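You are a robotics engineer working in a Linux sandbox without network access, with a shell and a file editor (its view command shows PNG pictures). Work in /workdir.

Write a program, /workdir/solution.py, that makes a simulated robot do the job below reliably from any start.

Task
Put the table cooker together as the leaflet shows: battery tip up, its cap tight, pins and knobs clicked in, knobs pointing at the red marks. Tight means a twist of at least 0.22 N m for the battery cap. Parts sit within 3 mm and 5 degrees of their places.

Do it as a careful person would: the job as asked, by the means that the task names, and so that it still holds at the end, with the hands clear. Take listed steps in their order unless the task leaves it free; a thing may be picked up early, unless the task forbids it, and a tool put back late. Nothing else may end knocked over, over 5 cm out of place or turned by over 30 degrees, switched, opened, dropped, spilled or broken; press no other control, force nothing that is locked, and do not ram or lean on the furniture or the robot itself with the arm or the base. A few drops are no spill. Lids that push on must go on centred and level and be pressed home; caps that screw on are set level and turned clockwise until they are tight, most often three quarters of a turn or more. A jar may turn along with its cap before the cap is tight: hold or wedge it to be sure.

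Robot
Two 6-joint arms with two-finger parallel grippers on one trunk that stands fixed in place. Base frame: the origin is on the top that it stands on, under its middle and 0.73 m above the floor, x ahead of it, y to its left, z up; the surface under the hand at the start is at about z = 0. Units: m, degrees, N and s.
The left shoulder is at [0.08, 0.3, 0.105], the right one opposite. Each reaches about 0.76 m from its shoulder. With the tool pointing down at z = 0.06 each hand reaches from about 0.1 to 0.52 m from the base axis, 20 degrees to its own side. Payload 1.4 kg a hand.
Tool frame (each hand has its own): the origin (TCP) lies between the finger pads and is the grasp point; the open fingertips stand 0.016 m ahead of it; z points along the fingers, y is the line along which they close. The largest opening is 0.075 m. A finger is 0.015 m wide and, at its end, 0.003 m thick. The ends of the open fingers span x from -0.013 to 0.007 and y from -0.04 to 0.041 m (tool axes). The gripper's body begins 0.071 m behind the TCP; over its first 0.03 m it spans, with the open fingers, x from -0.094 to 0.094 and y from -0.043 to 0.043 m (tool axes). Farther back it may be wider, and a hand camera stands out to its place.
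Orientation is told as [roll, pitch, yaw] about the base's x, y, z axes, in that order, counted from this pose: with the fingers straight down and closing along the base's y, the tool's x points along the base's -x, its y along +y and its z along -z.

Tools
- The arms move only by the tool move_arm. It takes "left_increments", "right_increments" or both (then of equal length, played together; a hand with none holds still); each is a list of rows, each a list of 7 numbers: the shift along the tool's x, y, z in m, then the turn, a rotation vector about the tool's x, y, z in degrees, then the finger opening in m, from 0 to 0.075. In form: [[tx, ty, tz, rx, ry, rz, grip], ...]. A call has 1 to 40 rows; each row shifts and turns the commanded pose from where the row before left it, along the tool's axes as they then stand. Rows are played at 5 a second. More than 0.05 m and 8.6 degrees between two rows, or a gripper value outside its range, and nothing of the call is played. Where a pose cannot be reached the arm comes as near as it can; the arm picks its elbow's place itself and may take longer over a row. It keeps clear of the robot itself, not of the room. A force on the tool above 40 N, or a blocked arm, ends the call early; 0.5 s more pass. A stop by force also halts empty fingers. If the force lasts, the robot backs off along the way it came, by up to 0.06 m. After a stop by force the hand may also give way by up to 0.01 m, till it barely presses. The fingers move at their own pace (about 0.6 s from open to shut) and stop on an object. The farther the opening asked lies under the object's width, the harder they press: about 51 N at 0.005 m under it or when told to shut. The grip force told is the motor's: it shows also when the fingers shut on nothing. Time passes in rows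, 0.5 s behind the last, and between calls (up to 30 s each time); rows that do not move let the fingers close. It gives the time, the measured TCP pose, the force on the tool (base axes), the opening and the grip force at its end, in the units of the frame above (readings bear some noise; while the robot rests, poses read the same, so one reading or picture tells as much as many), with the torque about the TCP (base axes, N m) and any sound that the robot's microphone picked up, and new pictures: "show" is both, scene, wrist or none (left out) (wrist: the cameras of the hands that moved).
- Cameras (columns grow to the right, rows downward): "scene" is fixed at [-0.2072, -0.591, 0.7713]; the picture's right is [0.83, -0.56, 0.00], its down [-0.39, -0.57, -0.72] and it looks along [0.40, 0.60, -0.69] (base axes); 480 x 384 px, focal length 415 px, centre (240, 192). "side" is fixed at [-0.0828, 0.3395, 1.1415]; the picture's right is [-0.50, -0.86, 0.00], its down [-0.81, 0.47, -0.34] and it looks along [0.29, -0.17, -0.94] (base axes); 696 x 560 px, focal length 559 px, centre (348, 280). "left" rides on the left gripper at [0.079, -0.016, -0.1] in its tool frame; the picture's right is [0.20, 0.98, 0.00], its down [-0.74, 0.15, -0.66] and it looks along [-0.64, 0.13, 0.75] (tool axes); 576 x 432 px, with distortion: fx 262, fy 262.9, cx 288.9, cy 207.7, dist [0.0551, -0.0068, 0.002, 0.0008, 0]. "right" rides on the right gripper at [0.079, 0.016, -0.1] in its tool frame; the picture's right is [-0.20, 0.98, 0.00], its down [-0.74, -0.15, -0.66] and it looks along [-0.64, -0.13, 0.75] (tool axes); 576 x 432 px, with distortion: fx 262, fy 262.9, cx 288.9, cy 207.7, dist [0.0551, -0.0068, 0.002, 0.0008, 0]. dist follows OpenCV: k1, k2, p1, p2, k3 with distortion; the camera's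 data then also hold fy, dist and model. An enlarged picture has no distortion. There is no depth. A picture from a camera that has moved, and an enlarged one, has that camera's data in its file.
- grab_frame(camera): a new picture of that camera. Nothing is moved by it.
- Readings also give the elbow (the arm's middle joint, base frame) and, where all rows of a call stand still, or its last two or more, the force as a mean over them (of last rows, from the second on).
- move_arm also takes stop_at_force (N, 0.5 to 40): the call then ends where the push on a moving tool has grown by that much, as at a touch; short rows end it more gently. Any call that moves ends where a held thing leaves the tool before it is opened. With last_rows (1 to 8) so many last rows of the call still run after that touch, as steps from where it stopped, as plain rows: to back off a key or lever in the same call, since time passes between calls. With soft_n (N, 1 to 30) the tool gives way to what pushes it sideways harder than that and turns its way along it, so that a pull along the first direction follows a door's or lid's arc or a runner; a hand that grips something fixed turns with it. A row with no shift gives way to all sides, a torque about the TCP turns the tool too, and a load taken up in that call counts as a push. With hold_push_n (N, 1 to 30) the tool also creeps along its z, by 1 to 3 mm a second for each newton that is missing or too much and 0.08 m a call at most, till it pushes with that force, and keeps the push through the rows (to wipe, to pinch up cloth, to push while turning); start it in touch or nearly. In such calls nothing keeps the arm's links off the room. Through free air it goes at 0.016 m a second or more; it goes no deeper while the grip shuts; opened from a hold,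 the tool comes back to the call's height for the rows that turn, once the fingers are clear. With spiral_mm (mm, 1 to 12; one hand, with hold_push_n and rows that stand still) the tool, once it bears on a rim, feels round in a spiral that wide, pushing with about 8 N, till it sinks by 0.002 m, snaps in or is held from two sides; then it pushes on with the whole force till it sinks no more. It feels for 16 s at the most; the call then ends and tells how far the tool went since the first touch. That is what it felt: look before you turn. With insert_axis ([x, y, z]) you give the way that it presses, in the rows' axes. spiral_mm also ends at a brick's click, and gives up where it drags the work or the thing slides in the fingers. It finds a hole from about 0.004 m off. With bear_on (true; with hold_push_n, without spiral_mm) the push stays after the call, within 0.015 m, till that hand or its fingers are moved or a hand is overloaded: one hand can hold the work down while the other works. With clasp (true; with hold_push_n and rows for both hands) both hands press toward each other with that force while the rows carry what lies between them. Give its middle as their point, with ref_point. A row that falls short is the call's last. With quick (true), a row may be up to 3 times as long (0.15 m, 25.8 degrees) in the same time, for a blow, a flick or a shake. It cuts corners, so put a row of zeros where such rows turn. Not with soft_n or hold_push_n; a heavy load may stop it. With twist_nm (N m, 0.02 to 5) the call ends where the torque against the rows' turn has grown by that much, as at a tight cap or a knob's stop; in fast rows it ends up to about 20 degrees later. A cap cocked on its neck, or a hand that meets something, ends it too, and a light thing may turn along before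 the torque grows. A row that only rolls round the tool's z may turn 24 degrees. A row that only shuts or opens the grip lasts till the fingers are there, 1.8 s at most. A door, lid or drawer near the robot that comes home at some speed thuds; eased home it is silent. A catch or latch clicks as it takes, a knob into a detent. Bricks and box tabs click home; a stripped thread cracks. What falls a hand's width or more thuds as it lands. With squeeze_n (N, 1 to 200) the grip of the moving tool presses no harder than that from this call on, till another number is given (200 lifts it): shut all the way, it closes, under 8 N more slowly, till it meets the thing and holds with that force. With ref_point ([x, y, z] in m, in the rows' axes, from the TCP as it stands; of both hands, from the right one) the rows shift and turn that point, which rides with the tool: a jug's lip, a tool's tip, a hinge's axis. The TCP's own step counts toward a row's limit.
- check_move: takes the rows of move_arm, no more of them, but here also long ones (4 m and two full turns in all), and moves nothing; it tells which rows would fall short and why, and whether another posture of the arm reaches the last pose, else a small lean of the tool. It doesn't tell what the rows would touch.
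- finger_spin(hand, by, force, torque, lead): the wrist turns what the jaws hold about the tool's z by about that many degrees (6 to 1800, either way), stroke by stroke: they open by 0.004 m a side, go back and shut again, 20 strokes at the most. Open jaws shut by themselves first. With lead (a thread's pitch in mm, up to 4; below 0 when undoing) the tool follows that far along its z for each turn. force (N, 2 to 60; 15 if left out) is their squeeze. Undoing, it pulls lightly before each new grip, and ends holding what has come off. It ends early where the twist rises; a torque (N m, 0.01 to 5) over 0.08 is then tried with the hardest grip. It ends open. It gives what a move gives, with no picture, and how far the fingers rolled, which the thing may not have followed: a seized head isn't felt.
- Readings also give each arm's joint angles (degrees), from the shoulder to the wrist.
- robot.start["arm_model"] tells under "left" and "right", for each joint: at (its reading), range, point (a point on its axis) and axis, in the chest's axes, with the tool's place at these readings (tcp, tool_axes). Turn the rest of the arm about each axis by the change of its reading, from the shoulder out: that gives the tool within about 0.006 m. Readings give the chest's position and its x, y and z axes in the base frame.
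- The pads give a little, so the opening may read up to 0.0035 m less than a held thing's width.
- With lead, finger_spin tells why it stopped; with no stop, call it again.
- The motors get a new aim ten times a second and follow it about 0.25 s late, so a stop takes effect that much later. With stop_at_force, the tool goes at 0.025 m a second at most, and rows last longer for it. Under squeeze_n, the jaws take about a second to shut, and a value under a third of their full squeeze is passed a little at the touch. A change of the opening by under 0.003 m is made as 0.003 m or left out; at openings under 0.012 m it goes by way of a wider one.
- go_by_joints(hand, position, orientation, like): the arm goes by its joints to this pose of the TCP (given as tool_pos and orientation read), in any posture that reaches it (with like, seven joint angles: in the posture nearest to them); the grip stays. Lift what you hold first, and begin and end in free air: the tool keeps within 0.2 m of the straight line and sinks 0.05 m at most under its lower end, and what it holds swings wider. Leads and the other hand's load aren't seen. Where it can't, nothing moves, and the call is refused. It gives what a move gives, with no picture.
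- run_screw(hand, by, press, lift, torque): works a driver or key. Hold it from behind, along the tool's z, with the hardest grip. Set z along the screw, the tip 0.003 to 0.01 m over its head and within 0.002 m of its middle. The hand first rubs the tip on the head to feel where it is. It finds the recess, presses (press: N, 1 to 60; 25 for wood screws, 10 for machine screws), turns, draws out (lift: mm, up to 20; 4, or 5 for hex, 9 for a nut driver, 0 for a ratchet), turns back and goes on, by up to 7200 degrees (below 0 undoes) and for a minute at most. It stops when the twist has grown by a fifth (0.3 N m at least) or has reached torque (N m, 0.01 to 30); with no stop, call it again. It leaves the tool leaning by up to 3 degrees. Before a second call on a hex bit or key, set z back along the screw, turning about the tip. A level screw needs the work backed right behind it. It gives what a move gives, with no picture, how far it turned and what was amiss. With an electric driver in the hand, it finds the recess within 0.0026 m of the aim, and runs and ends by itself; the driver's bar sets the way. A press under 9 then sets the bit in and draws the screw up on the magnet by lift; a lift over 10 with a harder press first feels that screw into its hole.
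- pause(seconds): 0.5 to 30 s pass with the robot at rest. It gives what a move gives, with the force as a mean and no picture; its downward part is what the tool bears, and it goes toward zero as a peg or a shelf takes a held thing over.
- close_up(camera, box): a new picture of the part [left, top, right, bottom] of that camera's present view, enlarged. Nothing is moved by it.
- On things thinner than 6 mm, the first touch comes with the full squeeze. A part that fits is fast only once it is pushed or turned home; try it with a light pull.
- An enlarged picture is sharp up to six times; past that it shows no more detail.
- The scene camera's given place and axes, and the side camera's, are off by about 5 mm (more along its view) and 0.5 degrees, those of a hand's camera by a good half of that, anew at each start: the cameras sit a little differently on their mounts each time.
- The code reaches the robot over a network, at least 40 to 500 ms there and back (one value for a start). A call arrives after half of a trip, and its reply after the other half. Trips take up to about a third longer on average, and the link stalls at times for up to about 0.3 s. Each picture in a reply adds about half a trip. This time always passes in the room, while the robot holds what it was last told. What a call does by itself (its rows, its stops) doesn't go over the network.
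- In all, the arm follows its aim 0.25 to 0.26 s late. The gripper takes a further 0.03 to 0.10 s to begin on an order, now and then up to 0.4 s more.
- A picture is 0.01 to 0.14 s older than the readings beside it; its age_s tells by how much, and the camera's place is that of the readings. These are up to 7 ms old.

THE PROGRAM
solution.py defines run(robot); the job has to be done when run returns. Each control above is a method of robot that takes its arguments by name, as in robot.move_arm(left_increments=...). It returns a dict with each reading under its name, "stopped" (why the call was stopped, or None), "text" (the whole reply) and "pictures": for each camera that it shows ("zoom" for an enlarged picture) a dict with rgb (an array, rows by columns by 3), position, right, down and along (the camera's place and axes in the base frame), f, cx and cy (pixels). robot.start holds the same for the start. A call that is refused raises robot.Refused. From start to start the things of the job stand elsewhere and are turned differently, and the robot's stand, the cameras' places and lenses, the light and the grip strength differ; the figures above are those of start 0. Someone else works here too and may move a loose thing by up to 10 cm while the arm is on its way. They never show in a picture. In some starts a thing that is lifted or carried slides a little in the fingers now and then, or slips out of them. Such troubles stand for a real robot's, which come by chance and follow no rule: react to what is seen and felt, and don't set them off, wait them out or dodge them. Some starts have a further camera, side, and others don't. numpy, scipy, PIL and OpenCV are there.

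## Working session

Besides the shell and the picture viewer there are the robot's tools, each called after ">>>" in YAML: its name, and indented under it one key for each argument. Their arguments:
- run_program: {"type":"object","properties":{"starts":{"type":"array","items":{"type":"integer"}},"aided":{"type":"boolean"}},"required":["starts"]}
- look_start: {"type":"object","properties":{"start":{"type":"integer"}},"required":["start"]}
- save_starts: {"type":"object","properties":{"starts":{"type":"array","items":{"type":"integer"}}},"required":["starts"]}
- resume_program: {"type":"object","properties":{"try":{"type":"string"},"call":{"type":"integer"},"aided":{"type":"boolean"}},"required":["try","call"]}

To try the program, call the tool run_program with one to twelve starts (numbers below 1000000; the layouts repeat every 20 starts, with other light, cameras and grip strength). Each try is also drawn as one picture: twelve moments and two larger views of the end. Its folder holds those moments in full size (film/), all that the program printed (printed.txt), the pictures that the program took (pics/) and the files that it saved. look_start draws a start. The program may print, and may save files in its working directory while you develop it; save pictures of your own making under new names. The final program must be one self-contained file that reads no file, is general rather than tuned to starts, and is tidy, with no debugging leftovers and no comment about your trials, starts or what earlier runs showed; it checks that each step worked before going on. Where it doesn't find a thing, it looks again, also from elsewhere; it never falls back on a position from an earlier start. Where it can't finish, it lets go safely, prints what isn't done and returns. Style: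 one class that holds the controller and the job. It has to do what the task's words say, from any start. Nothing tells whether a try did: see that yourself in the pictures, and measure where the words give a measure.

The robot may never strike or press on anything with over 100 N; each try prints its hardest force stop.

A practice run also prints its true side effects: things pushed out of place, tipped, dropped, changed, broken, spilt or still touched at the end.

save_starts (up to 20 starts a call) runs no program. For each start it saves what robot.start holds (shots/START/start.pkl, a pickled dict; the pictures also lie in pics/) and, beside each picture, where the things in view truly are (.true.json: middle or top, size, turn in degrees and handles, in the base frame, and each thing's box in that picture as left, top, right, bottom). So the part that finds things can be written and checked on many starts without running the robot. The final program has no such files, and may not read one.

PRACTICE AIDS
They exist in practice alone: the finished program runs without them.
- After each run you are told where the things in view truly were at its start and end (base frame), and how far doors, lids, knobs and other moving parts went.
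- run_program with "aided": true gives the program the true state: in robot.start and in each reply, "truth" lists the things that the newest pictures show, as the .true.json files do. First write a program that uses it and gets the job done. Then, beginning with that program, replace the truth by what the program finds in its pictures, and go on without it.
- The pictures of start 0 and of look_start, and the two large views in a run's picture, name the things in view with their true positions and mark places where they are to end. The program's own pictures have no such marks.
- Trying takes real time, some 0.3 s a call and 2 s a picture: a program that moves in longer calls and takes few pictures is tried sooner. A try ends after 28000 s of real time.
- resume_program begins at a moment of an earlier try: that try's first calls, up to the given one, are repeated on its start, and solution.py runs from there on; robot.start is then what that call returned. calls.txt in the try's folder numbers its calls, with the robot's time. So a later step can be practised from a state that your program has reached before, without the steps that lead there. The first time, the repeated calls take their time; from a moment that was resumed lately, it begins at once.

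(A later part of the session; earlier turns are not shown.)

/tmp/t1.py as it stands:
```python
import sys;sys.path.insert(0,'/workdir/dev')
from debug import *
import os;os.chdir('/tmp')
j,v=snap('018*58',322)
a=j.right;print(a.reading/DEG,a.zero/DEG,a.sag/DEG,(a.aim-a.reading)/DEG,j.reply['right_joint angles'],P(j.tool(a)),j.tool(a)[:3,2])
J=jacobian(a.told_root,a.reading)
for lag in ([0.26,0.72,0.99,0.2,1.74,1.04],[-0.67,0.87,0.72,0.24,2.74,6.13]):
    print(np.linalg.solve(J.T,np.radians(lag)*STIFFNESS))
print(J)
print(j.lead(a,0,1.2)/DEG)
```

```bash
cd /workdir/dev; cat src/1_base.py; cat dev_run.py; cat ed.py; cat t1.py
```

```text
"""Put the table cooker together as its leaflet shows.

The hand cameras find the things by colour and measure them by fitting their
edges. Views of the cooker calibrate both arms. Each part is then fetched with
a planned grasp, lined up over its seat, eased in and checked in a picture.
Lengths are in metres and angles in radians; shapes are drawn in millimetres.
"""
import re
from contextlib import suppress
from itertools import product
from types import SimpleNamespace as Record

import cv2
import numpy as np
from scipy.optimize import least_squares
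from scipy.sparse.csgraph import dijkstra
from scipy.spatial import ConvexHull, cKDTree
from scipy.spatial.transform import Rotation

MM, DEG = 1e-3, np.pi / 180
X, Y, Z = np.eye(3)
norm, inv = np.linalg.norm, np.linalg.inv


# ---------------------------------------------------------------- poses

def pose(R=np.eye(3), p=(0, 0, 0)):
    p = np.asarray(p, float)
    T = np.zeros(np.broadcast_shapes(R.shape[:-2], p.shape[:-1]) + (4, 4))
    T[..., :3, :3], T[..., :3, 3], T[..., 3, 3] = R, p, 1
    return T


def shift(x=0, y=0, z=0):
    return pose(p=np.stack(np.broadcast_arrays(x, y, z), -1))


def turn(axis, angle):
    """Rotation about the x, y or z axis (0, 1, 2), as a pose."""
    T = pose(p=np.zeros(np.shape(angle) + (3,)))
    i, j = (axis + 1) % 3, (axis + 2) % 3
    T[..., i, i] = T[..., j, j] = np.cos(angle)
    T[..., j, i], T[..., i, j] = np.sin(angle), -np.sin(angle)
    return T


def apply(T, points):
    return np.asarray(points) @ np.swapaxes(T[..., :3, :3], -1, -2) + (
        T[:3, 3] if T.ndim == 2 else T[..., None, :3, 3])


def nudge(T, step):
    """T moved by a shift and a rotation vector in its own axes."""
    return T @ pose(Rotation.from_rotvec(step[..., 3:]).as_matrix(), step[..., :3])


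def offset(A, B):
    """The nudge that takes A to B."""
    D = inv(A) @ B
    return np.concatenate([D[..., :3, 3], Rotation.from_matrix(D[..., :3, :3]).as_rotvec()], -1)


def swing(a, b):
    """The shortest rotation that takes direction a to direction b."""
    axis = np.cross(a, b)
    angle = np.arctan2(norm(axis), a @ b)
    return pose(Rotation.from_rotvec(axis / (norm(axis) + 1e-12) * angle).as_matrix())


def yaw_of(T):
    return np.arctan2(T[1, 0], T[0, 0])


def upright(T, z=0):
    return shift(T[0, 3], T[1, 3], z) @ turn(2, yaw_of(T))


def raised(tools, height):
    """Tool poses drawn back by a height, as nearly upward as the plane of the fingers allows."""
    up = Z - tools[..., 2:3, 1] * tools[..., :3, 1]
    return pose(p=up * np.asarray(height)[..., None] / norm(up, axis=-1, keepdims=True)) @ tools


def carry_over(T):
    """Matrix that expresses a small nudge of a frame in the frame T inside it."""
    R, p = T[:3, :3], T[:3, 3]
    return np.block([[R.T, R.T @ np.cross(np.eye(3), p).T], [np.zeros((3, 3)), R.T]])


def spread(shifts, turns, frame=np.eye(4)):
    """Covariance of a pose that is uncertain by so many mm and degrees in the given frame."""
    sigma = np.r_[np.ones(3) * shifts * MM, np.ones(3) * turns * DEG]
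    A = carry_over(inv(frame)) * sigma
    return A @ A.T


# ---------------------------------------------------------------- the arms

SHOULDER = {'left': shift(.06, .3, .105), 'right': shift(.06, -.3, .105)}
UPPER_ARM, FOREARM, WRIST_LINK, ELBOW_BEND = .264, .2522, .074, 13.76 * DEG
WRIST_IN_TOOL = np.array([-.044, 0, -.1663])
DOWN = turn(1, np.pi)
JOINT_MIN = np.radians([-148, -88, 2, -88, -88, -118])
JOINT_MAX = np.radians([148, 118, 175, 88, 88, 118])
STIFFNESS = np.array([80, 80, 80, 10, 10, 10.])
OPEN = .075


def links(root, q):
    """Frames of the turret, upper arm, forearm, wrist and tool."""
    q0, q1, q2, q3, q4, q5 = np.moveaxis(q, -1, 0)
    turret = root @ turn(2, q0)
    upper = turret @ shift(.02) @ turn(1, q1 - np.pi / 2)
    fore = upper @ shift(UPPER_ARM) @ turn(1, q2 - ELBOW_BEND)
    wrist = fore @ shift(FOREARM) @ turn(1, q3 + ELBOW_BEND - np.pi / 2) @ shift(z=-WRIST_LINK)
    tool = wrist @ turn(0, -q4) @ turn(2, -q5) @ DOWN @ pose(p=-WRIST_IN_TOOL)
    return turret, upper, fore, wrist, tool


def forward(root, q):
    return links(root, q)[-1]


def inverse(root, T):
    """Joint angles for tool poses, and how far they stay inside their limits."""
    T = inv(root) @ T
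    wrist = T[..., :3, 3] + T[..., :3, :3] @ WRIST_IN_TOOL
    q0 = np.arctan2(wrist[..., 1], wrist[..., 0])
    M = turn(2, -q0) @ T @ DOWN
    pitch = np.arctan2(M[..., 0, 2], M[..., 2, 2])
    q4 = np.arcsin(np.clip(M[..., 1, 2], -1, 1))
    q5 = -np.arctan2(M[..., 1, 0], M[..., 1, 1])
    radius = norm(wrist[..., :2], axis=-1)
    r, z = radius - .02 + WRIST_LINK * np.sin(pitch), wrist[..., 2] + WRIST_LINK * np.cos(pitch)
    cosine = (r * r + z * z - UPPER_ARM ** 2 - FOREARM ** 2) / (2 * UPPER_ARM * FOREARM)
    bend = np.arccos(np.clip(cosine, -1, 1))
    q1 = np.pi / 2 - np.arctan2(z, r) - np.arctan2(FOREARM * np.sin(bend),
                                                   UPPER_ARM + FOREARM * np.cos(bend))
    q2 = bend + ELBOW_BEND
    q = np.stack([q0, q1, q2, pitch + np.pi - q1 - q2, q4, q5], -1)
    room = np.minimum(q - JOINT_MIN, JOINT_MAX - q).min(-1)
    return q, np.minimum.reduce([room, bend - .3, 10 * (radius - .06)])


def push_lead(root, q, point):
    """How far the joints must be led beyond postures for a point of the tool to push down with one newton."""
    heights = apply(forward(root, q[..., None, :] + 1e-6 * np.eye(7, 6)), point[None])[..., 0, 2]
    return (heights[..., 6:] - heights[..., :6]) / 1e-6 / STIFFNESS


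def shake(sizes):
    """Rows of a quick to and fro in all joints, in dead bands, that end on a zero."""
    return (sizes * np.resize([0, 1, 0, -1], len(sizes))[::-1])[:, None] * [1.3, 1, -1, 1, 1, 1]


def dead_band(q):
    """How far friction lets each joint trail its command; it grows with the load."""
    turret, upper, fore, wrist, _ = links(np.eye(4), q)
    shoulder, elbow, hand = [(link - turret)[:3, 3] @ turret[:3, 0] for link in (upper, fore, wrist)]
    at_elbow = 21 * (hand - elbow)
    at_shoulder = at_elbow + 31 * (elbow - shoulder)
    return np.radians([.3, .17 + .13 * abs(at_shoulder), .17 + .13 * abs(at_elbow), .75, .8, .7])


from debug import *
import glob,json
class Quit(Exception): pass
class D(Debug):
    FITS=False
    TRACE=('fit_part','pick','put','approach','sight_part','sight_seat','insert','feed','coax','press','tighten','check_seat','set_down','search','recover','advance','touch_up','clear_hands','search_round','look_at','screw')
    def solve_calibration(s,seen):
        r=super().solve_calibration(seen);s.log('CAL',P(s.cooker.T),'rms',np.sqrt((r*r).mean()).round(2),'max',abs(r).max().round(1))
    def match(s,view,kind,guesses,*a,**k):
        f=super().match(view,kind,guesses,*a,**k);who=sys._getframe(1).f_code.co_name
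        if who=='sight_seated': s.log(f'SEATED {kind} v{view.n} score {f.score:.2f}',(offset(guesses[0],f.T)*UN).round(1))
        elif s.clutter is not None: s.log(f'match {kind} v{view.n} merit {f.merit:.2f} score {f.score:.2f}')
        return f
    def match_fallen(s,view,kind,*a):
        t=time.process_time();f=super().match_fallen(view,kind,*a);s.log(f'match fallen {kind} v{view.n} merit {f.merit:.2f} score {f.score:.2f}',P(f.T),f'cpu {time.process_time()-t:.0f}');return f
    def traced(s,name,f):
        return super().traced(name,f) if name not in('pick','put','approach','tighten','screw') else (lambda *m:super(D,s).traced(name,lambda:f(*m))())
    def plan(s,part,*a):
        t=time.process_time();m=super().plan(part,*a)
        if not m: return None
        s.log('PLAN',m.source.part.name,s.daring or '', f"{m.arm.side} final={m.final} c{m.cost:.1f} t{np.arccos(-m.grasp.T[2,2])/DEG*np.sign(-m.grasp.T[2,0]):.0f} {P(m.take)} -> {P(m.put)}",f'cpu {time.process_time()-t:.0f}');return m
    DROP=()
    def fit_part(s,part):
        s.to_drop=part.kind in s.DROP;super().fit_part(part)
    def withdraw(s,arm,rise):
        super().withdraw(arm,rise)
        if arm.part and getattr(s,'to_drop',0):
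            s.to_drop=False;s.log('PLAN dropping it');s.set_grip(arm,arm.grasp.release);s.set_grip(arm,0);raise RuntimeError('dropped on purpose')
    def let_go(s,arm):
        s.placed=arm.part;super().let_go(arm)
    def put(s,move):
        r=super().put(move);p=s.placed
        if p.done and p.kind in KNOBS+PINS:
            with suppress(RuntimeError): s.sight_seated(move.arm,p)
        return r
    def hemmed_in(s,*a):
        n=s.n;r=super().hemmed_in(*a)
        if s.n>n: s.log('PLAN hemmed',s.n-n,r)
        return r
    def plan_held(s,*a):
        m=super().plan_held(*a);s.log('PLAN held',f'final={m.final} c{m.cost:.1f} {P(m.put)}');return m
    def plan_turning(s,*a):
        m=super().plan_turning(*a);s.log('PLAN turn',f'{m.arm.side} stroke {len(m.arc)//4*10} t{np.arccos(-m.grasp.T[2,2])/DEG*np.sign(-m.grasp.T[2,0]):.0f}');return m
    def sweep(s,arm,tools,*a,**k):
        T=s.tool(arm);r=super().sweep(arm,tools,*a,**k)
        if k: s.log('STROKE',r,f'turned {-yaw_of(s.tool(arm)@inv(T))/DEG:.1f}','T',s.reply[arm.side+'_torque'],'F',s.reply[arm.side+'_contact_force'],'q',arm.reading/DEG)
        return r
    def realign(s,arm):
        q=arm.reading;super().realign(arm);d=abs(arm.reading-q).max()/DEG
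        if d>1.5: s.log('REALIGN',(arm.reading-q)/DEG)
    def settle(s,arm,target,*a):
        n=s.n;e=super().settle(arm,target,*a);s.log(f'settle x{s.n-n}',(e*UN).round(1),'sag',arm.sag/DEG);return e
    def lower(s,arm,place,h,**k):
        r=super().lower(arm,place,h,**k);s.log(f'lower {h*1e3:.1f} -> {r*1e3:.1f}',(offset(place,s.tool(arm)@arm.hold)*UN).round(1),'F',s.reply[arm.side+'_contact_force']);return r
    def sight_load(s,arm):
        h=arm.hold;r=super().sight_load(arm);G=inv(arm.grasp.T)
        s.log('load change',(offset(h,arm.hold)*UN).round(1),'vs plan (tool)',((arm.hold-G)[:3,3]*1e3).round(1),'opening',round(s.opening(arm)*1e3,1));return r
    def set_grip(s,arm,o):
        super().set_grip(arm,o);s.log('grip',round(o*1e3,1),round(s.opening(arm)*1e3,1),s.reply[arm.side+'_gripper_force'])
    def relax(s,arm):
        if sys._getframe(1).f_code.co_name=='press': s.log('pressed F',s.reply[arm.side+'_contact_force'],'lead',(arm.aim-arm.reading)/DEG)
        super().relax(arm)
    def call(s,control,**k):
        if time.time()-s.t0>s.limit: raise Quit('real time limit')
        try: r=CookerJob.call(s,control,**k)
        except RuntimeError as e: s.log('STOPPED refused',e);raise
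        s.n+=1
        if r.get('stopped'): s.log('STOPPED',r['stopped'])
        extra={a:b for a,b in r.items() if not a.startswith(('left_','right_','chest','pictures','text','truth','clock','stopped','left j','right j','taken','stops so','head pan')) and 'times;' not in a}
        if extra and control!='check_move': s.log('EXTRA',extra)
        if control=='move_arm' and 'out of reach' in r['text']: s.log('OORTEXT',r['text'][:600].replace('\n',' '))
        if control=='check_move' and 'short' in r['text']: s.log('CHECKMOVE',r['text'][:250].replace('\n',' '))
        return r
def run(robot):
    cfg=json.load(open('/workdir/dev/cfg.json'));start=int(os.getcwd().split('start')[1].split('_')[0]);cfg={**cfg,**cfg.get(str(start),{})};D.limit=cfg.get('limit',1e9);D.DROP=cfg.get('drop',())
    if cfg.get('from'):
        j=load(glob.glob(f'/workdir/runs/{cfg["from"][0]}*start{start}')[0]+f'/ck_{cfg["from"][1]}.pkl',D,robot);j.reply=dict(j.reply,**robot.start);j.__dict__.setdefault('cap_turns',0)
    else: j=D(robot)
    try:
        if not cfg.get('from'): j.prepare();j.survey();j.checkpoint('survey')
        for p in j.things(): j.log('FOUND',short(p))
        for e in cfg.get('exp',[]):
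            import exper;getattr(exper,e)(j)
        for i in cfg.get('only',range(19)):
            try:
                if not j.finished(j.parts[i]): j.fit_part(j.parts[i]);j.checkpoint(f'{i:02d}')
            except (RuntimeError,LookupError) as e:
                print(e)
                if not cfg.get('go_on'): break
            except Quit: raise
            except Exception: j.log(traceback.format_exc());print(traceback.format_exc()[-200:]);break
        j.clear_hands()
    except Exception: j.log(traceback.format_exc());print(traceback.format_exc()[-200:])
    print('not done:',[i for i,p in enumerate(j.parts) if not j.finished(p) and i in cfg.get('only',range(19))],f'real {time.time()-j.t0:.0f}');j.flush()
def sub(name,old,new,count=1):
    import glob
    f=glob.glob(f'/workdir/dev/src/{name}*.py')[0];s=open(f).read();assert s.count(old)>=1,(name,old);assert count!=1 or s.count(old)==1,('many',old)
    open(f,'w').write(s.replace(old,new))
def between(name,start,end,new):
    import glob
    f=glob.glob(f'/workdir/dev/src/{name}*.py')[0];s=open(f).read();a=s.index(start);b=s.index(end,a+1) if end else len(s)
    open(f,'w').write(s[:a]+new+s[b:])
from debug import *
j,v=snap('024*start137',555);arm=j.left;part=j.parts[3]
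j.daring=0
site=j.site(part,part.T,'source')
j.right.reading=j.right.park-j.right.zero
for g in (0,1,2,4,6):
    row=[]
    for k in range(0,36):
        T=site.tools[g,k];q,room=j.postures(arm,np.array([T,raised(T,.04)]))
        if room.min()<2.5*DEG: continue
        gap,h=j.gaps(arm,q,OPEN,skip=[part]);n=2*len(FINGER_BALLS)
        row.append(f'{k}:{gap[:,:n].min()*1e3:.0f}/{gap[:,n:].min()*1e3:.0f}')
    print(g,' '.join(row))
B=place_balls(j.tool(arm),hand_balls(OPEN));print('tool',P(j.tool(arm)),'plate gap',(distance(BASE_PLATES,B[:,:3])-B[:,3]).min())
import shutil;from PIL import Image
a=Image.open('/workdir/runs/024_start137/ov/0555.jpg');b=Image.open(sorted(__import__('glob').glob('/workdir/runs/024_start137/pics/000_s*.png'))[0]).convert('RGB')
im=Image.new('RGB',(576+960,768));im.paste(a,(0,0));im.paste(b.resize((960,768)),(576,0));im.save('/tmp/a.png')
```

```bash
cd /workdir/dev; cat src/8_search.py; cat debug.py
```

```text
    # ------------------------------------------------------------ finding the things

    def open_table(self, view, screened=True):
        """Mask of the pixels in which nothing that is known hides the table."""
        pixels = grid((1.5, view.size[0]), (1.5, view.size[1]), 3)[..., :2]
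        points = on_level(view, pixels, 3 * MM).reshape(-1, 3)
        free = apply(inv(self.room.T), points)[:, 0] > (-TABLE_DEPTH if self.room.screens else -.74)
        free[free] = self.visible(view.arm, view.reading + view.arm.zero, points[free], screened=screened)
        free = cv2.erode(free.reshape(pixels.shape[:2]).T.astype(np.uint8), np.ones((3, 3)))
        return cv2.resize(free, view.size, interpolation=cv2.INTER_NEAREST)

    def add_to_chart(self, view):
        """Enter a wide view in the chart of the table; tells how sharply it shows each cell, and which are wood."""
        rays = CELLS - view.T[:3, 3]
        pixels = project(view, rays @ view.T[:3, :3])
        shown = inside(view, pixels, 4) & (sample(self.open_table(view, False), pixels) > 0)
        sharpness = shown * -rays[..., 2] / norm(rays, axis=2) ** 3 * .3 ** 2
        wood, blue = colour_at(view, pixels) == 0, sample(shades(view)[..., 2], pixels) - view.wood[2]
        self.chart += sharpness[..., None] ** 2 * np.stack([np.ones_like(blue), wood, blue], -1)
        return sharpness, wood

    def redraw_chart(self):
        """Chart all wide views anew; tells which cells are still worth a look."""
        self.chart[:], interest = 0, 1
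        for view in self.wide_views:
            view.T = forward(view.arm.root, view.reading + view.arm.zero) @ view.arm.mount
            sharpness, wood = self.add_to_chart(view)
            interest = interest * np.exp(-3 * sharpness * cv2.erode(wood.astype(np.uint8), np.ones((3, 3))))
        return interest

    def measure_room(self):
        """Find the walls and the leaflets in the chart."""
        weight = self.chart[..., 0] + 1e-9
        corner = find_corner(self.chart[..., 2] / weight, weight > 1e-4)
        if corner is not None:
            paper = np.where(weight > 1e-4, 1 - self.chart[..., 1] / weight, .8)
            self.room.T, self.room.screens = corner, WALLS + find_leaflets(paper, corner, self.cooker.T)

    def measure_clutter(self):
        """For each cell, the distance to what stands on the table and is no part of the job."""
        self.redraw_chart()
        self.measure_room()
        self.room.solids = self.room.screens or self.room.solids
        weight, wood, _ = np.moveaxis(self.chart, -1, 0)
        strange, cells = (weight > .01) & (wood < .15 * weight), CELLS.reshape(-1, 3)
        for solids, T in [(self.room.solids, self.room.T)] + [(SHAPES[t.kind], t.T) for t in self.things()]:
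            strange &= (distance(solids, apply(inv(T), cells)) > .022).reshape(strange.shape)
        # Beyond the outermost part, whatever was not seen to be bare may hold another job's things.
        outermost = min(corners(SHAPES[thing.kind], thing.T)[:, 1].min() for thing in self.things())
        strange |= ((CELLS[..., 1] < outermost - .025) & (wood < .6 * weight + 1e-4)
                    & (norm((CELLS - self.right.root[:3, 3])[..., :2], axis=2) > .17))
        strange &= CELLS[..., 0] > self.room.T[0, 3] - TABLE_DEPTH
        strange = cv2.morphologyEx(strange.astype(np.uint8), cv2.MORPH_OPEN, np.ones((4, 4)))
        self.clutter = (np.minimum(cv2.distanceTransform(1 - strange, cv2.DIST_L2, 5), 99) - 1) * 5 * MM

    def missing(self):
        return [part for part in self.parts if part.T is None]

    def survey(self):
        """Find the walls, the rack, all parts and what else stands about."""
        interest = self.redraw_chart()
        self.measure_room()
        self.search(interest + .02, self.parts, 36)
        self.measure_clutter()
        self.wide_views, self.headroom = [], HEADROOM

    def search(self, interest, wanted, count):
        """Go through so many views, the most promising first, until the wanted parts are found."""
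        arm, self.examined = self.left if self.parked(self.right) else self.right, []
        for _ in range(count):
            if self.room.screens and all(part.T is not None for part in wanted):
                return
            x, y, _ = np.moveaxis(CELLS @ self.room.T[:3, :3] - self.room.T[:3, 3] @ self.room.T[:3, :3], -1, 0)
            worth = interest / (1 + (norm(CELLS - self.cooker.T[:3, 3], axis=2) / .6) ** 8)
            worth *= (x < 0) & (y < 0) & (x > -TABLE_DEPTH) if self.room.screens else 1
            arm, q = self.best_view(worth, arm)
            if not self.visit(arm, q):
                continue
            view = self.wide_view(arm)
            sharpness, wood = self.add_to_chart(view)
            if self.clutter is None:
                self.measure_room()
            self.name_blobs(view)
            if self.clutter is not None:
                self.search_patches(view, *wanted)
            interest = interest * np.exp(-np.where(wood, 3, .8) * np.minimum(sharpness, 1))

    def best_view(self, worth, busy):
        """The arm and posture that show the most of the cells that are worth a look."""
        cells = CELLS.reshape(-1, 3)
        cells = cells[self.random.choice(len(cells), 1500, p=worth.ravel() / worth.sum())] + 2 * MM * Z
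        cells = cells[in_sight([(SHAPES[t.kind], t.T) for t in self.things()] + [(BASE_PLATES, np.eye(4))]
                               + [(self.room.screens, self.room.T)], cells, 9 * Z)][:250]
        options = []
        for arm in self.arms:
            for q, eye in zip(*self.viewpoints(arm, cells, .2, .45, 45, 25)):
                rays = cells - eye[:3, 3]
                gain = self.visible(arm, q, cells) @ np.minimum(-rays[:, 2] ** 3 / norm(rays, axis=1) ** 5 * .1, 1)
                options.append((gain * (1 if arm is busy else .6), arm, q))
        return max(options, key=lambda option: option[0])[1:]

    def name_blobs(self, view):
        """Take a closer look at the unknown patches of colour that may be missing parts."""
        labels, found = np.where(self.open_table(view), colours(view), 0), []
        if self.rack.T is None and (labels == COLOURS.index('brown')).sum() > 300:
            self.find_rack(view)
        for group in (['brass', 'blue'], ['copper', 'red'], ['dark'], ['light'], ['light', 'dark']):
            for blob in blobs(view, np.isin(labels, [COLOURS.index(c) for c in group])):
                blob.kinds = {kind for kind, (colour, width) in LOOKS.items() if colour in group
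                              and .7 * width < blob.width < 1.3 * width + 7 * MM and blob.length < 1.5 * width + .06}
                found.append(blob)
        for blob in sorted(found, key=lambda blob: -blob.bare):
            wanted = blob.kinds & {part.kind for part in self.missing()}
            earlier = [seen_in is view for place, kinds, seen_in in self.examined
                       if wanted <= kinds and norm(place - blob.centre) < .3 * blob.width + 8 * MM]
            if wanted and not any(earlier) and len(earlier) < 3:
                box = blob.centre + (.6 * blob.length + .015) * np.vstack([np.eye(3), -np.eye(3)])
                found = self.identify(self.picture(view.arm, box), blob.centre, blob.kinds)
                self.examined.append((blob.centre, set(LOOKS) if found else blob.kinds, view))
                if found:
                    self.note(found.kind, laid_down(found.kind, found.T), found.merit)

    def note(self, kind, T, merit):
        """Enter a find; of two finds in one place the better one stands."""
        for thing in self.things():
            if overlap(thing, Record(kind=kind, T=T)):
                if thing.done or thing.merit > merit:
                    return
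                thing.T = None
        for part in [part for part in self.missing() if part.kind == kind][:1]:
            part.T, part.merit = T, merit

    def find_rack(self, view):
        """Enter the rack if the picture shows it with a rest in each of its slots."""
        rough = self.find_large(view, FULL_RACK, .5)
        if rough.score < .3:
            return
        starts, hand = rough.T @ shift(np.arange(-1, 2) * RACK_PITCH), self.scenery(view.arm)[-1:]
        close = self.picture(view.arm, np.vstack([corners(FULL_RACK, T) for T in starts]))
        finds = [fit(close, FULL_RACK, T, upright(T), spread((9, 9, 2), (.7, .7, 4)), hand, (7, 5, 3, 2, 1.3, 1))
                 for T in starts]
        for found in finds:
            scenery = hand + [(SHAPES['rack'], found.T)]
            found.filled = min(likeness(close, SHAPES['pot rest'], T, scenery) for T in found.T @ RACK_SLOTS)
        found = max(finds, key=lambda f: f.score + f.filled)
        if found.score > .5 and found.filled > .38:
            self.rack.T = upright(found.T)
            for part in self.things([self.cooker, self.rack]):
                part.T = None if overlap(part, self.rack) else part.T
            for T in self.rack.T @ RACK_SLOTS:
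                self.note('pot rest', T, 1)

    def identify(self, view, centre, kinds):
        """Which of the kinds of part lies at the centre, and how."""
        pixel, finds = project(view, apply(inv(view.T), centre)), []
        scenery = self.scenery(view.arm, [part for part in self.parts if part.kind in LOOKS and not part.done])
        for kind in sorted(kinds):
            middles = apply(poses := lying_poses(kind), middle_of(kind)[None])[:, 0]
            guesses = [pose(p=on_level(view, pixel, middle[2]) - middle) @ T for T, middle in zip(poses, middles)]
            reach = .1 * LOOKS[kind][1] + .012
            finds.append(self.match(view, kind, guesses, reach, scenery, first_sight=True))
        best = max(finds, key=lambda found: found.merit)
        whole = inside(view, project(view, apply(inv(view.T) @ best.T, SKINS[best.kind][:, :3]))).mean()
        return best if best.merit > (.6 if best.kind in PINS else .52) and whole > .75 else None

    def match(self, view, kind, guesses, reach, scenery, doubt=None, first_sight=False):
        """The best fit of a part within reach of the guessed poses; by default it rests at their height."""
        solids, middle, eye = SHAPES[kind], middle_of(kind), view.T[:3, 3]
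        scale = view.f[0] / norm(apply(guesses[0], middle) - eye)
        widths = np.maximum((7, 5, 3, 2, 1.5, 1.3), scale * (.35 if kind == 'cap' else .15) * MM)
        starts = [(score, T, guess) for guess in guesses
                  for score, T in slide(view, solids, guess, reach * scale, scenery, count=1 + (len(guesses) < 3))]
        finds = []
        for _, T, guess in sorted(starts, key=lambda start: -start[0])[:4 + len(guesses) // 16]:
            old, ray = apply(guess, middle), apply(T, middle) - eye
            if doubt is None:
                T = pose(p=eye + ray * (old - eye)[2] / ray[2] - old) @ guess
                slack = spread((10, 10, 8 if first_sight and kind in PINS else 2.5), (.7, .7, 15),
                               inv(T) @ pose(p=apply(T, middle)))
                slack += spread(0, (3, 3, 0), pose(p=middle)) * (kind in PINS)
                finds.append(fit(view, solids, T, T, slack, scenery, widths))
            else:
                finds.append(fit(view, solids, pose(p=eye + ray - old) @ guess, guess, doubt, scenery, widths))
            finds[-1].T = unturned(kind, finds[-1].T, guess)
        return best_find(view, kind, finds, scenery, 0 if first_sight else .6)


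    # ------------------------------------------------------------ finding a lost part

    def find_again(self, part):
        """Look for a part that is not where it was, first round its last place, then farther and farther off."""
        last = (self.cooker.T if part.last is None else part.last)[:3, 3]
        self.headroom, self.hints = HIGH_HEADROOM, []
        for radius, count in ((0, 2), (.06, 4), (.11, 8), (.4, 25)):
            for point in last + radius * turn(2, np.linspace(0, 2 * np.pi, 6)[:5 if radius else 2])[:, :3, 0]:
                if part.T is None and (not radius or self.over_cooker(point, .02)):
                    self.search_round(part, point)
            self.search(np.exp(-norm((CELLS - last)[..., :2], axis=2) / (.06 + radius)) + 1e-3, [part], count)
        self.headroom = HEADROOM
        if part.T is None:
            raise LookupError(f'the {part.name} is nowhere to be seen')

    def over_cooker(self, point, margin):
        return distance(SHAPES['cooker'], apply(inv(self.cooker.T), np.r_[point[:2], TOP * MM][None]))[0] < margin

    def search_round(self, part, point):
        """Look for a lost part round a point, whether it is in a seat or has fallen."""
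        kind, spot = part.kind, np.r_[point[:2], .08 if self.over_cooker(point, .02) else .02]
        cloud = spot + grid((-.05, .051), (-.05, .051), .02).reshape(-1, 3) * (1.8 if kind in BIG else 1)
        if not (arm := self.look_at(cloud)):
            return
        view = self.picture(arm, np.vstack([cloud + side * size_of(kind) / 2 for side in (*np.eye(3), *-np.eye(3))]))
        if seats := [T for T in self.seats_for(part) if norm((T[:3, 3] - spot)[:2]) < .06]:
            self.consider(part, self.match(view, kind, seats, .012, self.scenery(arm), spread(5, 4), True), .58)
        if part.T is None:
            self.consider(part, self.match_fallen(view, kind, spot, .07 + .3 * size_of(kind)), .68)

    def seats_for(self, part):
        return [site.T for site in self.stages(part)] if part.kind == 'pot rest' else [self.seat_of(part)]

    def consider(self, part, found, good):
        """Take a fit for a lost part if it is a good one, or a fair one with which an earlier view agrees."""
        if found.merit > .5:
            place = apply(found.T, middle_of(part.kind))
            agreed = any(norm(place - hint) < .012 and then is not self.reply for hint, then in self.hints)
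            if found.merit > good or agreed:
                seats = (T for T in self.seats_for(part) if not apart(part.kind, T, found.T, .012, 7 * DEG))
                part.T = next(seats, laid_down(part.kind, found.T))
            self.hints.append((place, self.reply))

    def search_patches(self, view, part):
        """Take a closer look at the unknown patches of a lost part's colour."""
        size, colour = size_of(part.kind), COLOURS.index(LOOKS.get(part.kind, ['dark'])[0])
        for blob in blobs(view, self.open_table(view) & (colours(view) == colour)):
            if (part.T is None and .4 * size < blob.length < 1.5 * size + .03 and blob.width > 4 * MM
                    and on_chart(self.clutter, blob.centre[None])[0] > 0):
                box = blob.centre + (.7 * size + .02) * np.vstack([np.eye(3), -np.eye(3)])
                close = self.picture(view.arm, box)
                self.consider(part, self.match_fallen(close, part.kind, blob.centre, .02 + .4 * size), .68)

    def match_fallen(self, view, kind, spot, reach):
        """The best fit of a part that may lie in any way within reach of a spot, on the table or on the cooker."""
        scenery = self.scenery(view.arm)
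        solids, hand, middle = SHAPES[kind], scenery[-1:], pose(p=middle_of(kind))
        over = self.over_cooker(spot, reach)
        levels = [0] if not over else [0, 56, 72, 88] if kind in BIG else [10, 65]
        scale = view.f[0] / norm(np.r_[spot[:2], over * TOP * MM + .02] - view.T[:3, 3])
        cell = int(np.clip(scale * size_of(kind) / 24, 3, 7))
        guesses, finds = np.vstack([shift(*spot[:2], level * MM) @ fallen_poses(kind) for level in levels]), []
        weights = unexplained(view, solids, scenery, cell)
        for reach, count in ((reach, 24), (.025, 8), (.025, 8), (.025, 8)):
            starts = [start for T in guesses if not edge_on(kind, T, view.T[:3, 3])
                      for start in slide(view, solids, T, reach * scale, hand, cell, 1, weights)]
            for _, T in sorted(starts, key=lambda start: -start[0])[:count]:
                T = fit(view, solids, T, T, spread(20, 8, middle), hand, (2 * cell, 1.4 * cell, cell), 10).T
                finds.append(fit(view, solids, T, T, spread(20, 8, middle), scenery, (cell, 3, 2, 1.3)))
            finds = [found for found in finds if found.share > .3 and not edge_on(kind, found.T, view.T[:3, 3])]
            steps = self.random.normal(size=(120, 6)) * [.012, .012, .012, .1, .1, .25]
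            guesses = nudge(best_find(view, kind, finds, scenery, 0).T @ middle, steps) @ inv(middle)
        return best_find(view, kind, [found for found in finds if self.is_borne(kind, found.T)], scenery, 0)

    def is_borne(self, kind, T):
        """Whether a part at T would about touch the table or a thing, and neither float nor be sunk in it."""
        points = apply(T, SKINS[kind][:, :3])
        return abs(np.minimum(points[:, 2], self.room_at(points)).min()) < .012

"""development wrapper: logs, overlays, checkpoints"""
import sys,os,time,pickle,traceback,functools,subprocess
os.environ.setdefault('OMP_NUM_THREADS','1');os.environ.setdefault('OPENBLAS_NUM_THREADS','1')
import job
from job import *
cv2.setNumThreads(1)
np.set_printoptions(precision=2,suppress=True,linewidth=220)
PAL=np.array([(200,160,110),(255,255,255),(0,0,0),(255,255,0),(255,120,0),(255,0,0),(0,0,255),(130,70,60)],np.uint8)
UN=np.array([1e3]*3+[1/DEG]*3)
def gam(a,g=.65): return (255*(a/255.)**g).astype(np.uint8)
def draw(view,solids,T,scenery=(),im=None,col=(0,255,0),px=8):
    if im is None: im=gam(view.rgb)
    for u,v in model_edges(view,solids,T,scenery,px).pixels-.5: cv2.circle(im,(int(u*16),int(v*16)),9,col,-1,cv2.LINE_AA,4)
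    return im
def P(T): return f'[{T[0,3]*1e3:.1f} {T[1,3]*1e3:.1f} {T[2,3]*1e3:.1f} yaw {yaw_of(T)/DEG:.1f} tilt {np.arccos(np.clip(T[2,2],-1,1))/DEG:.1f}]'
def short(x):
    if isinstance(x,Record):
        if hasattr(x,'side'): return x.side
        if hasattr(x,'name'): return x.name+(P(x.T) if x.T is not None else '')
        if hasattr(x,'rgb'): return f'view{getattr(x,"n","")}'
        if hasattr(x,'score'): return f'fit({x.score:.2f} {P(x.T) if hasattr(x,"T") else ""})'
        return 'rec('+','.join(f'{k}={short(v)}' for k,v in vars(x).items())+')'
    if isinstance(x,np.ndarray): return P(x) if x.shape==(4,4) else str(x) if x.size<13 else f'arr{x.shape}'
    if isinstance(x,(list,tuple)): return '('+','.join(map(short,x))+')' if len(x)<7 else f'list{len(x)}'
    if isinstance(x,float): return f'{x:.4g}'
    return str(x)
def slim(v):
    for k in('tones','labels'): setattr(v,k,None)
    v.blurred={};return v
def fatten(v): return v
class Debug(CookerJob):
    TRACE=()
    def __init__(s,robot,state=None):
        s.n=0;s.f=open('log.txt','a');s.depth=0;s.t0=time.time();s.shown=None;os.makedirs('ov',exist_ok=True)
        if state is None: super().__init__(robot)
        else:
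            s.__dict__.update(state);s.robot=robot
            s.__dict__.setdefault('setbacks',{k:[] for k in FITS});s.guard=s.parts[8]
        if not hasattr(job,'fit0'): job.fit0=job.fit
        def fit(view,solids,T,prior,doubt,scenery=(),*a,**k):
            f=job.fit0(view,solids,T,prior,doubt,scenery,*a,**k);name=next((k for k,v in SHAPES.items() if v is solids),'other')
            if s.FITS: s.log(f'fit {name} v{getattr(view,"n","")} {f.score:.2f} {P(f.T)} d={offset(prior,f.T)*UN}')
            if hasattr(view,'n'):
                if s.shown is None or s.shown[0] is not view: s.flush();s.shown=(view,{})
                key=(name,tuple((f.T[:3,3]*30).round()))
                if key not in s.shown[1] or s.shown[1][key][0]<f.score: s.shown[1][key]=(f.score,solids,f.T,scenery)
            return f
        job.fit=fit
        for name in s.TRACE: setattr(s,name,s.traced(name,getattr(s,name)))
    FITS=True
    def flush(s):
        if s.shown:
            v,F=s.shown;im=gam(v.rgb)
            for (sc,S,T,sce),col in zip(sorted(F.values(),key=lambda f:-f[0]),[(0,255,0),(255,0,255),(0,255,255)]): draw(v,S,T,sce,im,col)
            cv2.putText(im,str(v.n),(4,16),0,.55,(255,0,0),2);cv2.imwrite(f'ov/{v.n:04d}.jpg',im[:,:,::-1],[1,92]);s.shown=None
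    def traced(s,name,f):
        def g(*a,**k):
            s.log(f'> {name} '+' '.join(map(short,a))+' '+' '.join(f'{x}={short(y)}' for x,y in k.items()));s.depth+=1;t=time.process_time()
            try: r=f(*a,**k)
            except Exception as e: s.depth-=1;s.log(f'! {name}: {e!r}');raise
            s.depth-=1;t=time.process_time()-t
            if r is not None or t>3: s.log(f'< {name} {short(r)} cpu {t:.1f}')
            return r
        return g
    def log(s,*a): print(f'{s.n:4d} '+' '*s.depth+' '.join(map(str,a)),file=s.f,flush=True)
    def call(s,control,**k):
        r=super().call(control,**k);s.n+=1
        t=r.get('text','')
        if r.get('stopped'): s.log('STOPPED',r['stopped'])
        if control in('finger_spin',) or 'sound' in t.lower() or 'heard' in t.lower(): s.log('TEXT',{a:b for a,b in r.items() if not a.startswith(('left_','right_','chest','pictures','text','truth'))})
        return r
    def picture(s,arm,points=None):
        v=super().picture(arm,points);v.n=s.n;s.flush();s.shown=(v,{})
        if s.clutter is not None:
            os.makedirs('snap',exist_ok=True);st={k:x for k,x in s.__dict__.items() if k not in('robot','f','shown','depth','t0','examined','chart','wide_views') and not callable(x)};st['reply']={k:x for k,x in s.reply.items() if k!='pictures'};st['wide_views']=[]
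            pickle.dump((st,slim(Record(**vars(v)))),open(f'snap/{s.n:04d}.pkl','wb'))
        return v
    def checkpoint(s,name):
        keep=[(v,None,v.labels,v.blurred) for v in s.wide_views]
        for v in s.wide_views: slim(v)
        st={k:v for k,v in s.__dict__.items() if k not in('robot','f','shown','depth','t0','examined') and not callable(v)};st['reply']={k:v for k,v in s.reply.items() if k!='pictures'}
        pickle.dump(st,open(f'ck_{name}.pkl','wb'));s.log('CHECKPOINT',name,f'real {time.time()-s.t0:.0f} cpu {time.process_time():.0f} clock {s.reply["clock"]} rss {__import__("resource").getrusage(0).ru_maxrss//1024} at {time.strftime("%H:%M:%S")}')
        for v,a,b,c in keep: v.tones,v.labels,v.blurred=a,b,c
def load(path,cls=Debug,robot=None): return cls(robot,pickle.load(open(path,'rb')))
def chart_image(j,f=2):
    w=j.chart[...,0]+1e-9;im=np.stack([j.chart[...,1]/w*255,j.chart[...,1]/w*255,255*(w>1e-6)],-1);C=CELLS.reshape(-1,3)+.004*Z
    for S,T,c in [(j.room.screens,j.room.T,(255,0,0))]+[(SHAPES[t.kind],t.T,(0,200,0)) for t in j.things()]:
        m=(distance(S,apply(inv(T),C))<.003).reshape(w.shape);im[m]=.4*im[m]+.6*np.array(c)
    if j.clutter is not None: im[j.clutter<0]=(255,0,255)
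    return cv2.resize(im[::-1,::-1].astype(np.uint8),None,fx=f,fy=f,interpolation=0)
def snap(run,n,cls=Debug):
    import glob
    st,v=pickle.load(open(glob.glob(f'/workdir/runs/{run}')[0]+f'/snap/{n:04d}.pkl','rb'));j=cls(None,st);fatten(v);j.picture=lambda arm,points=None:v;return j,v
```

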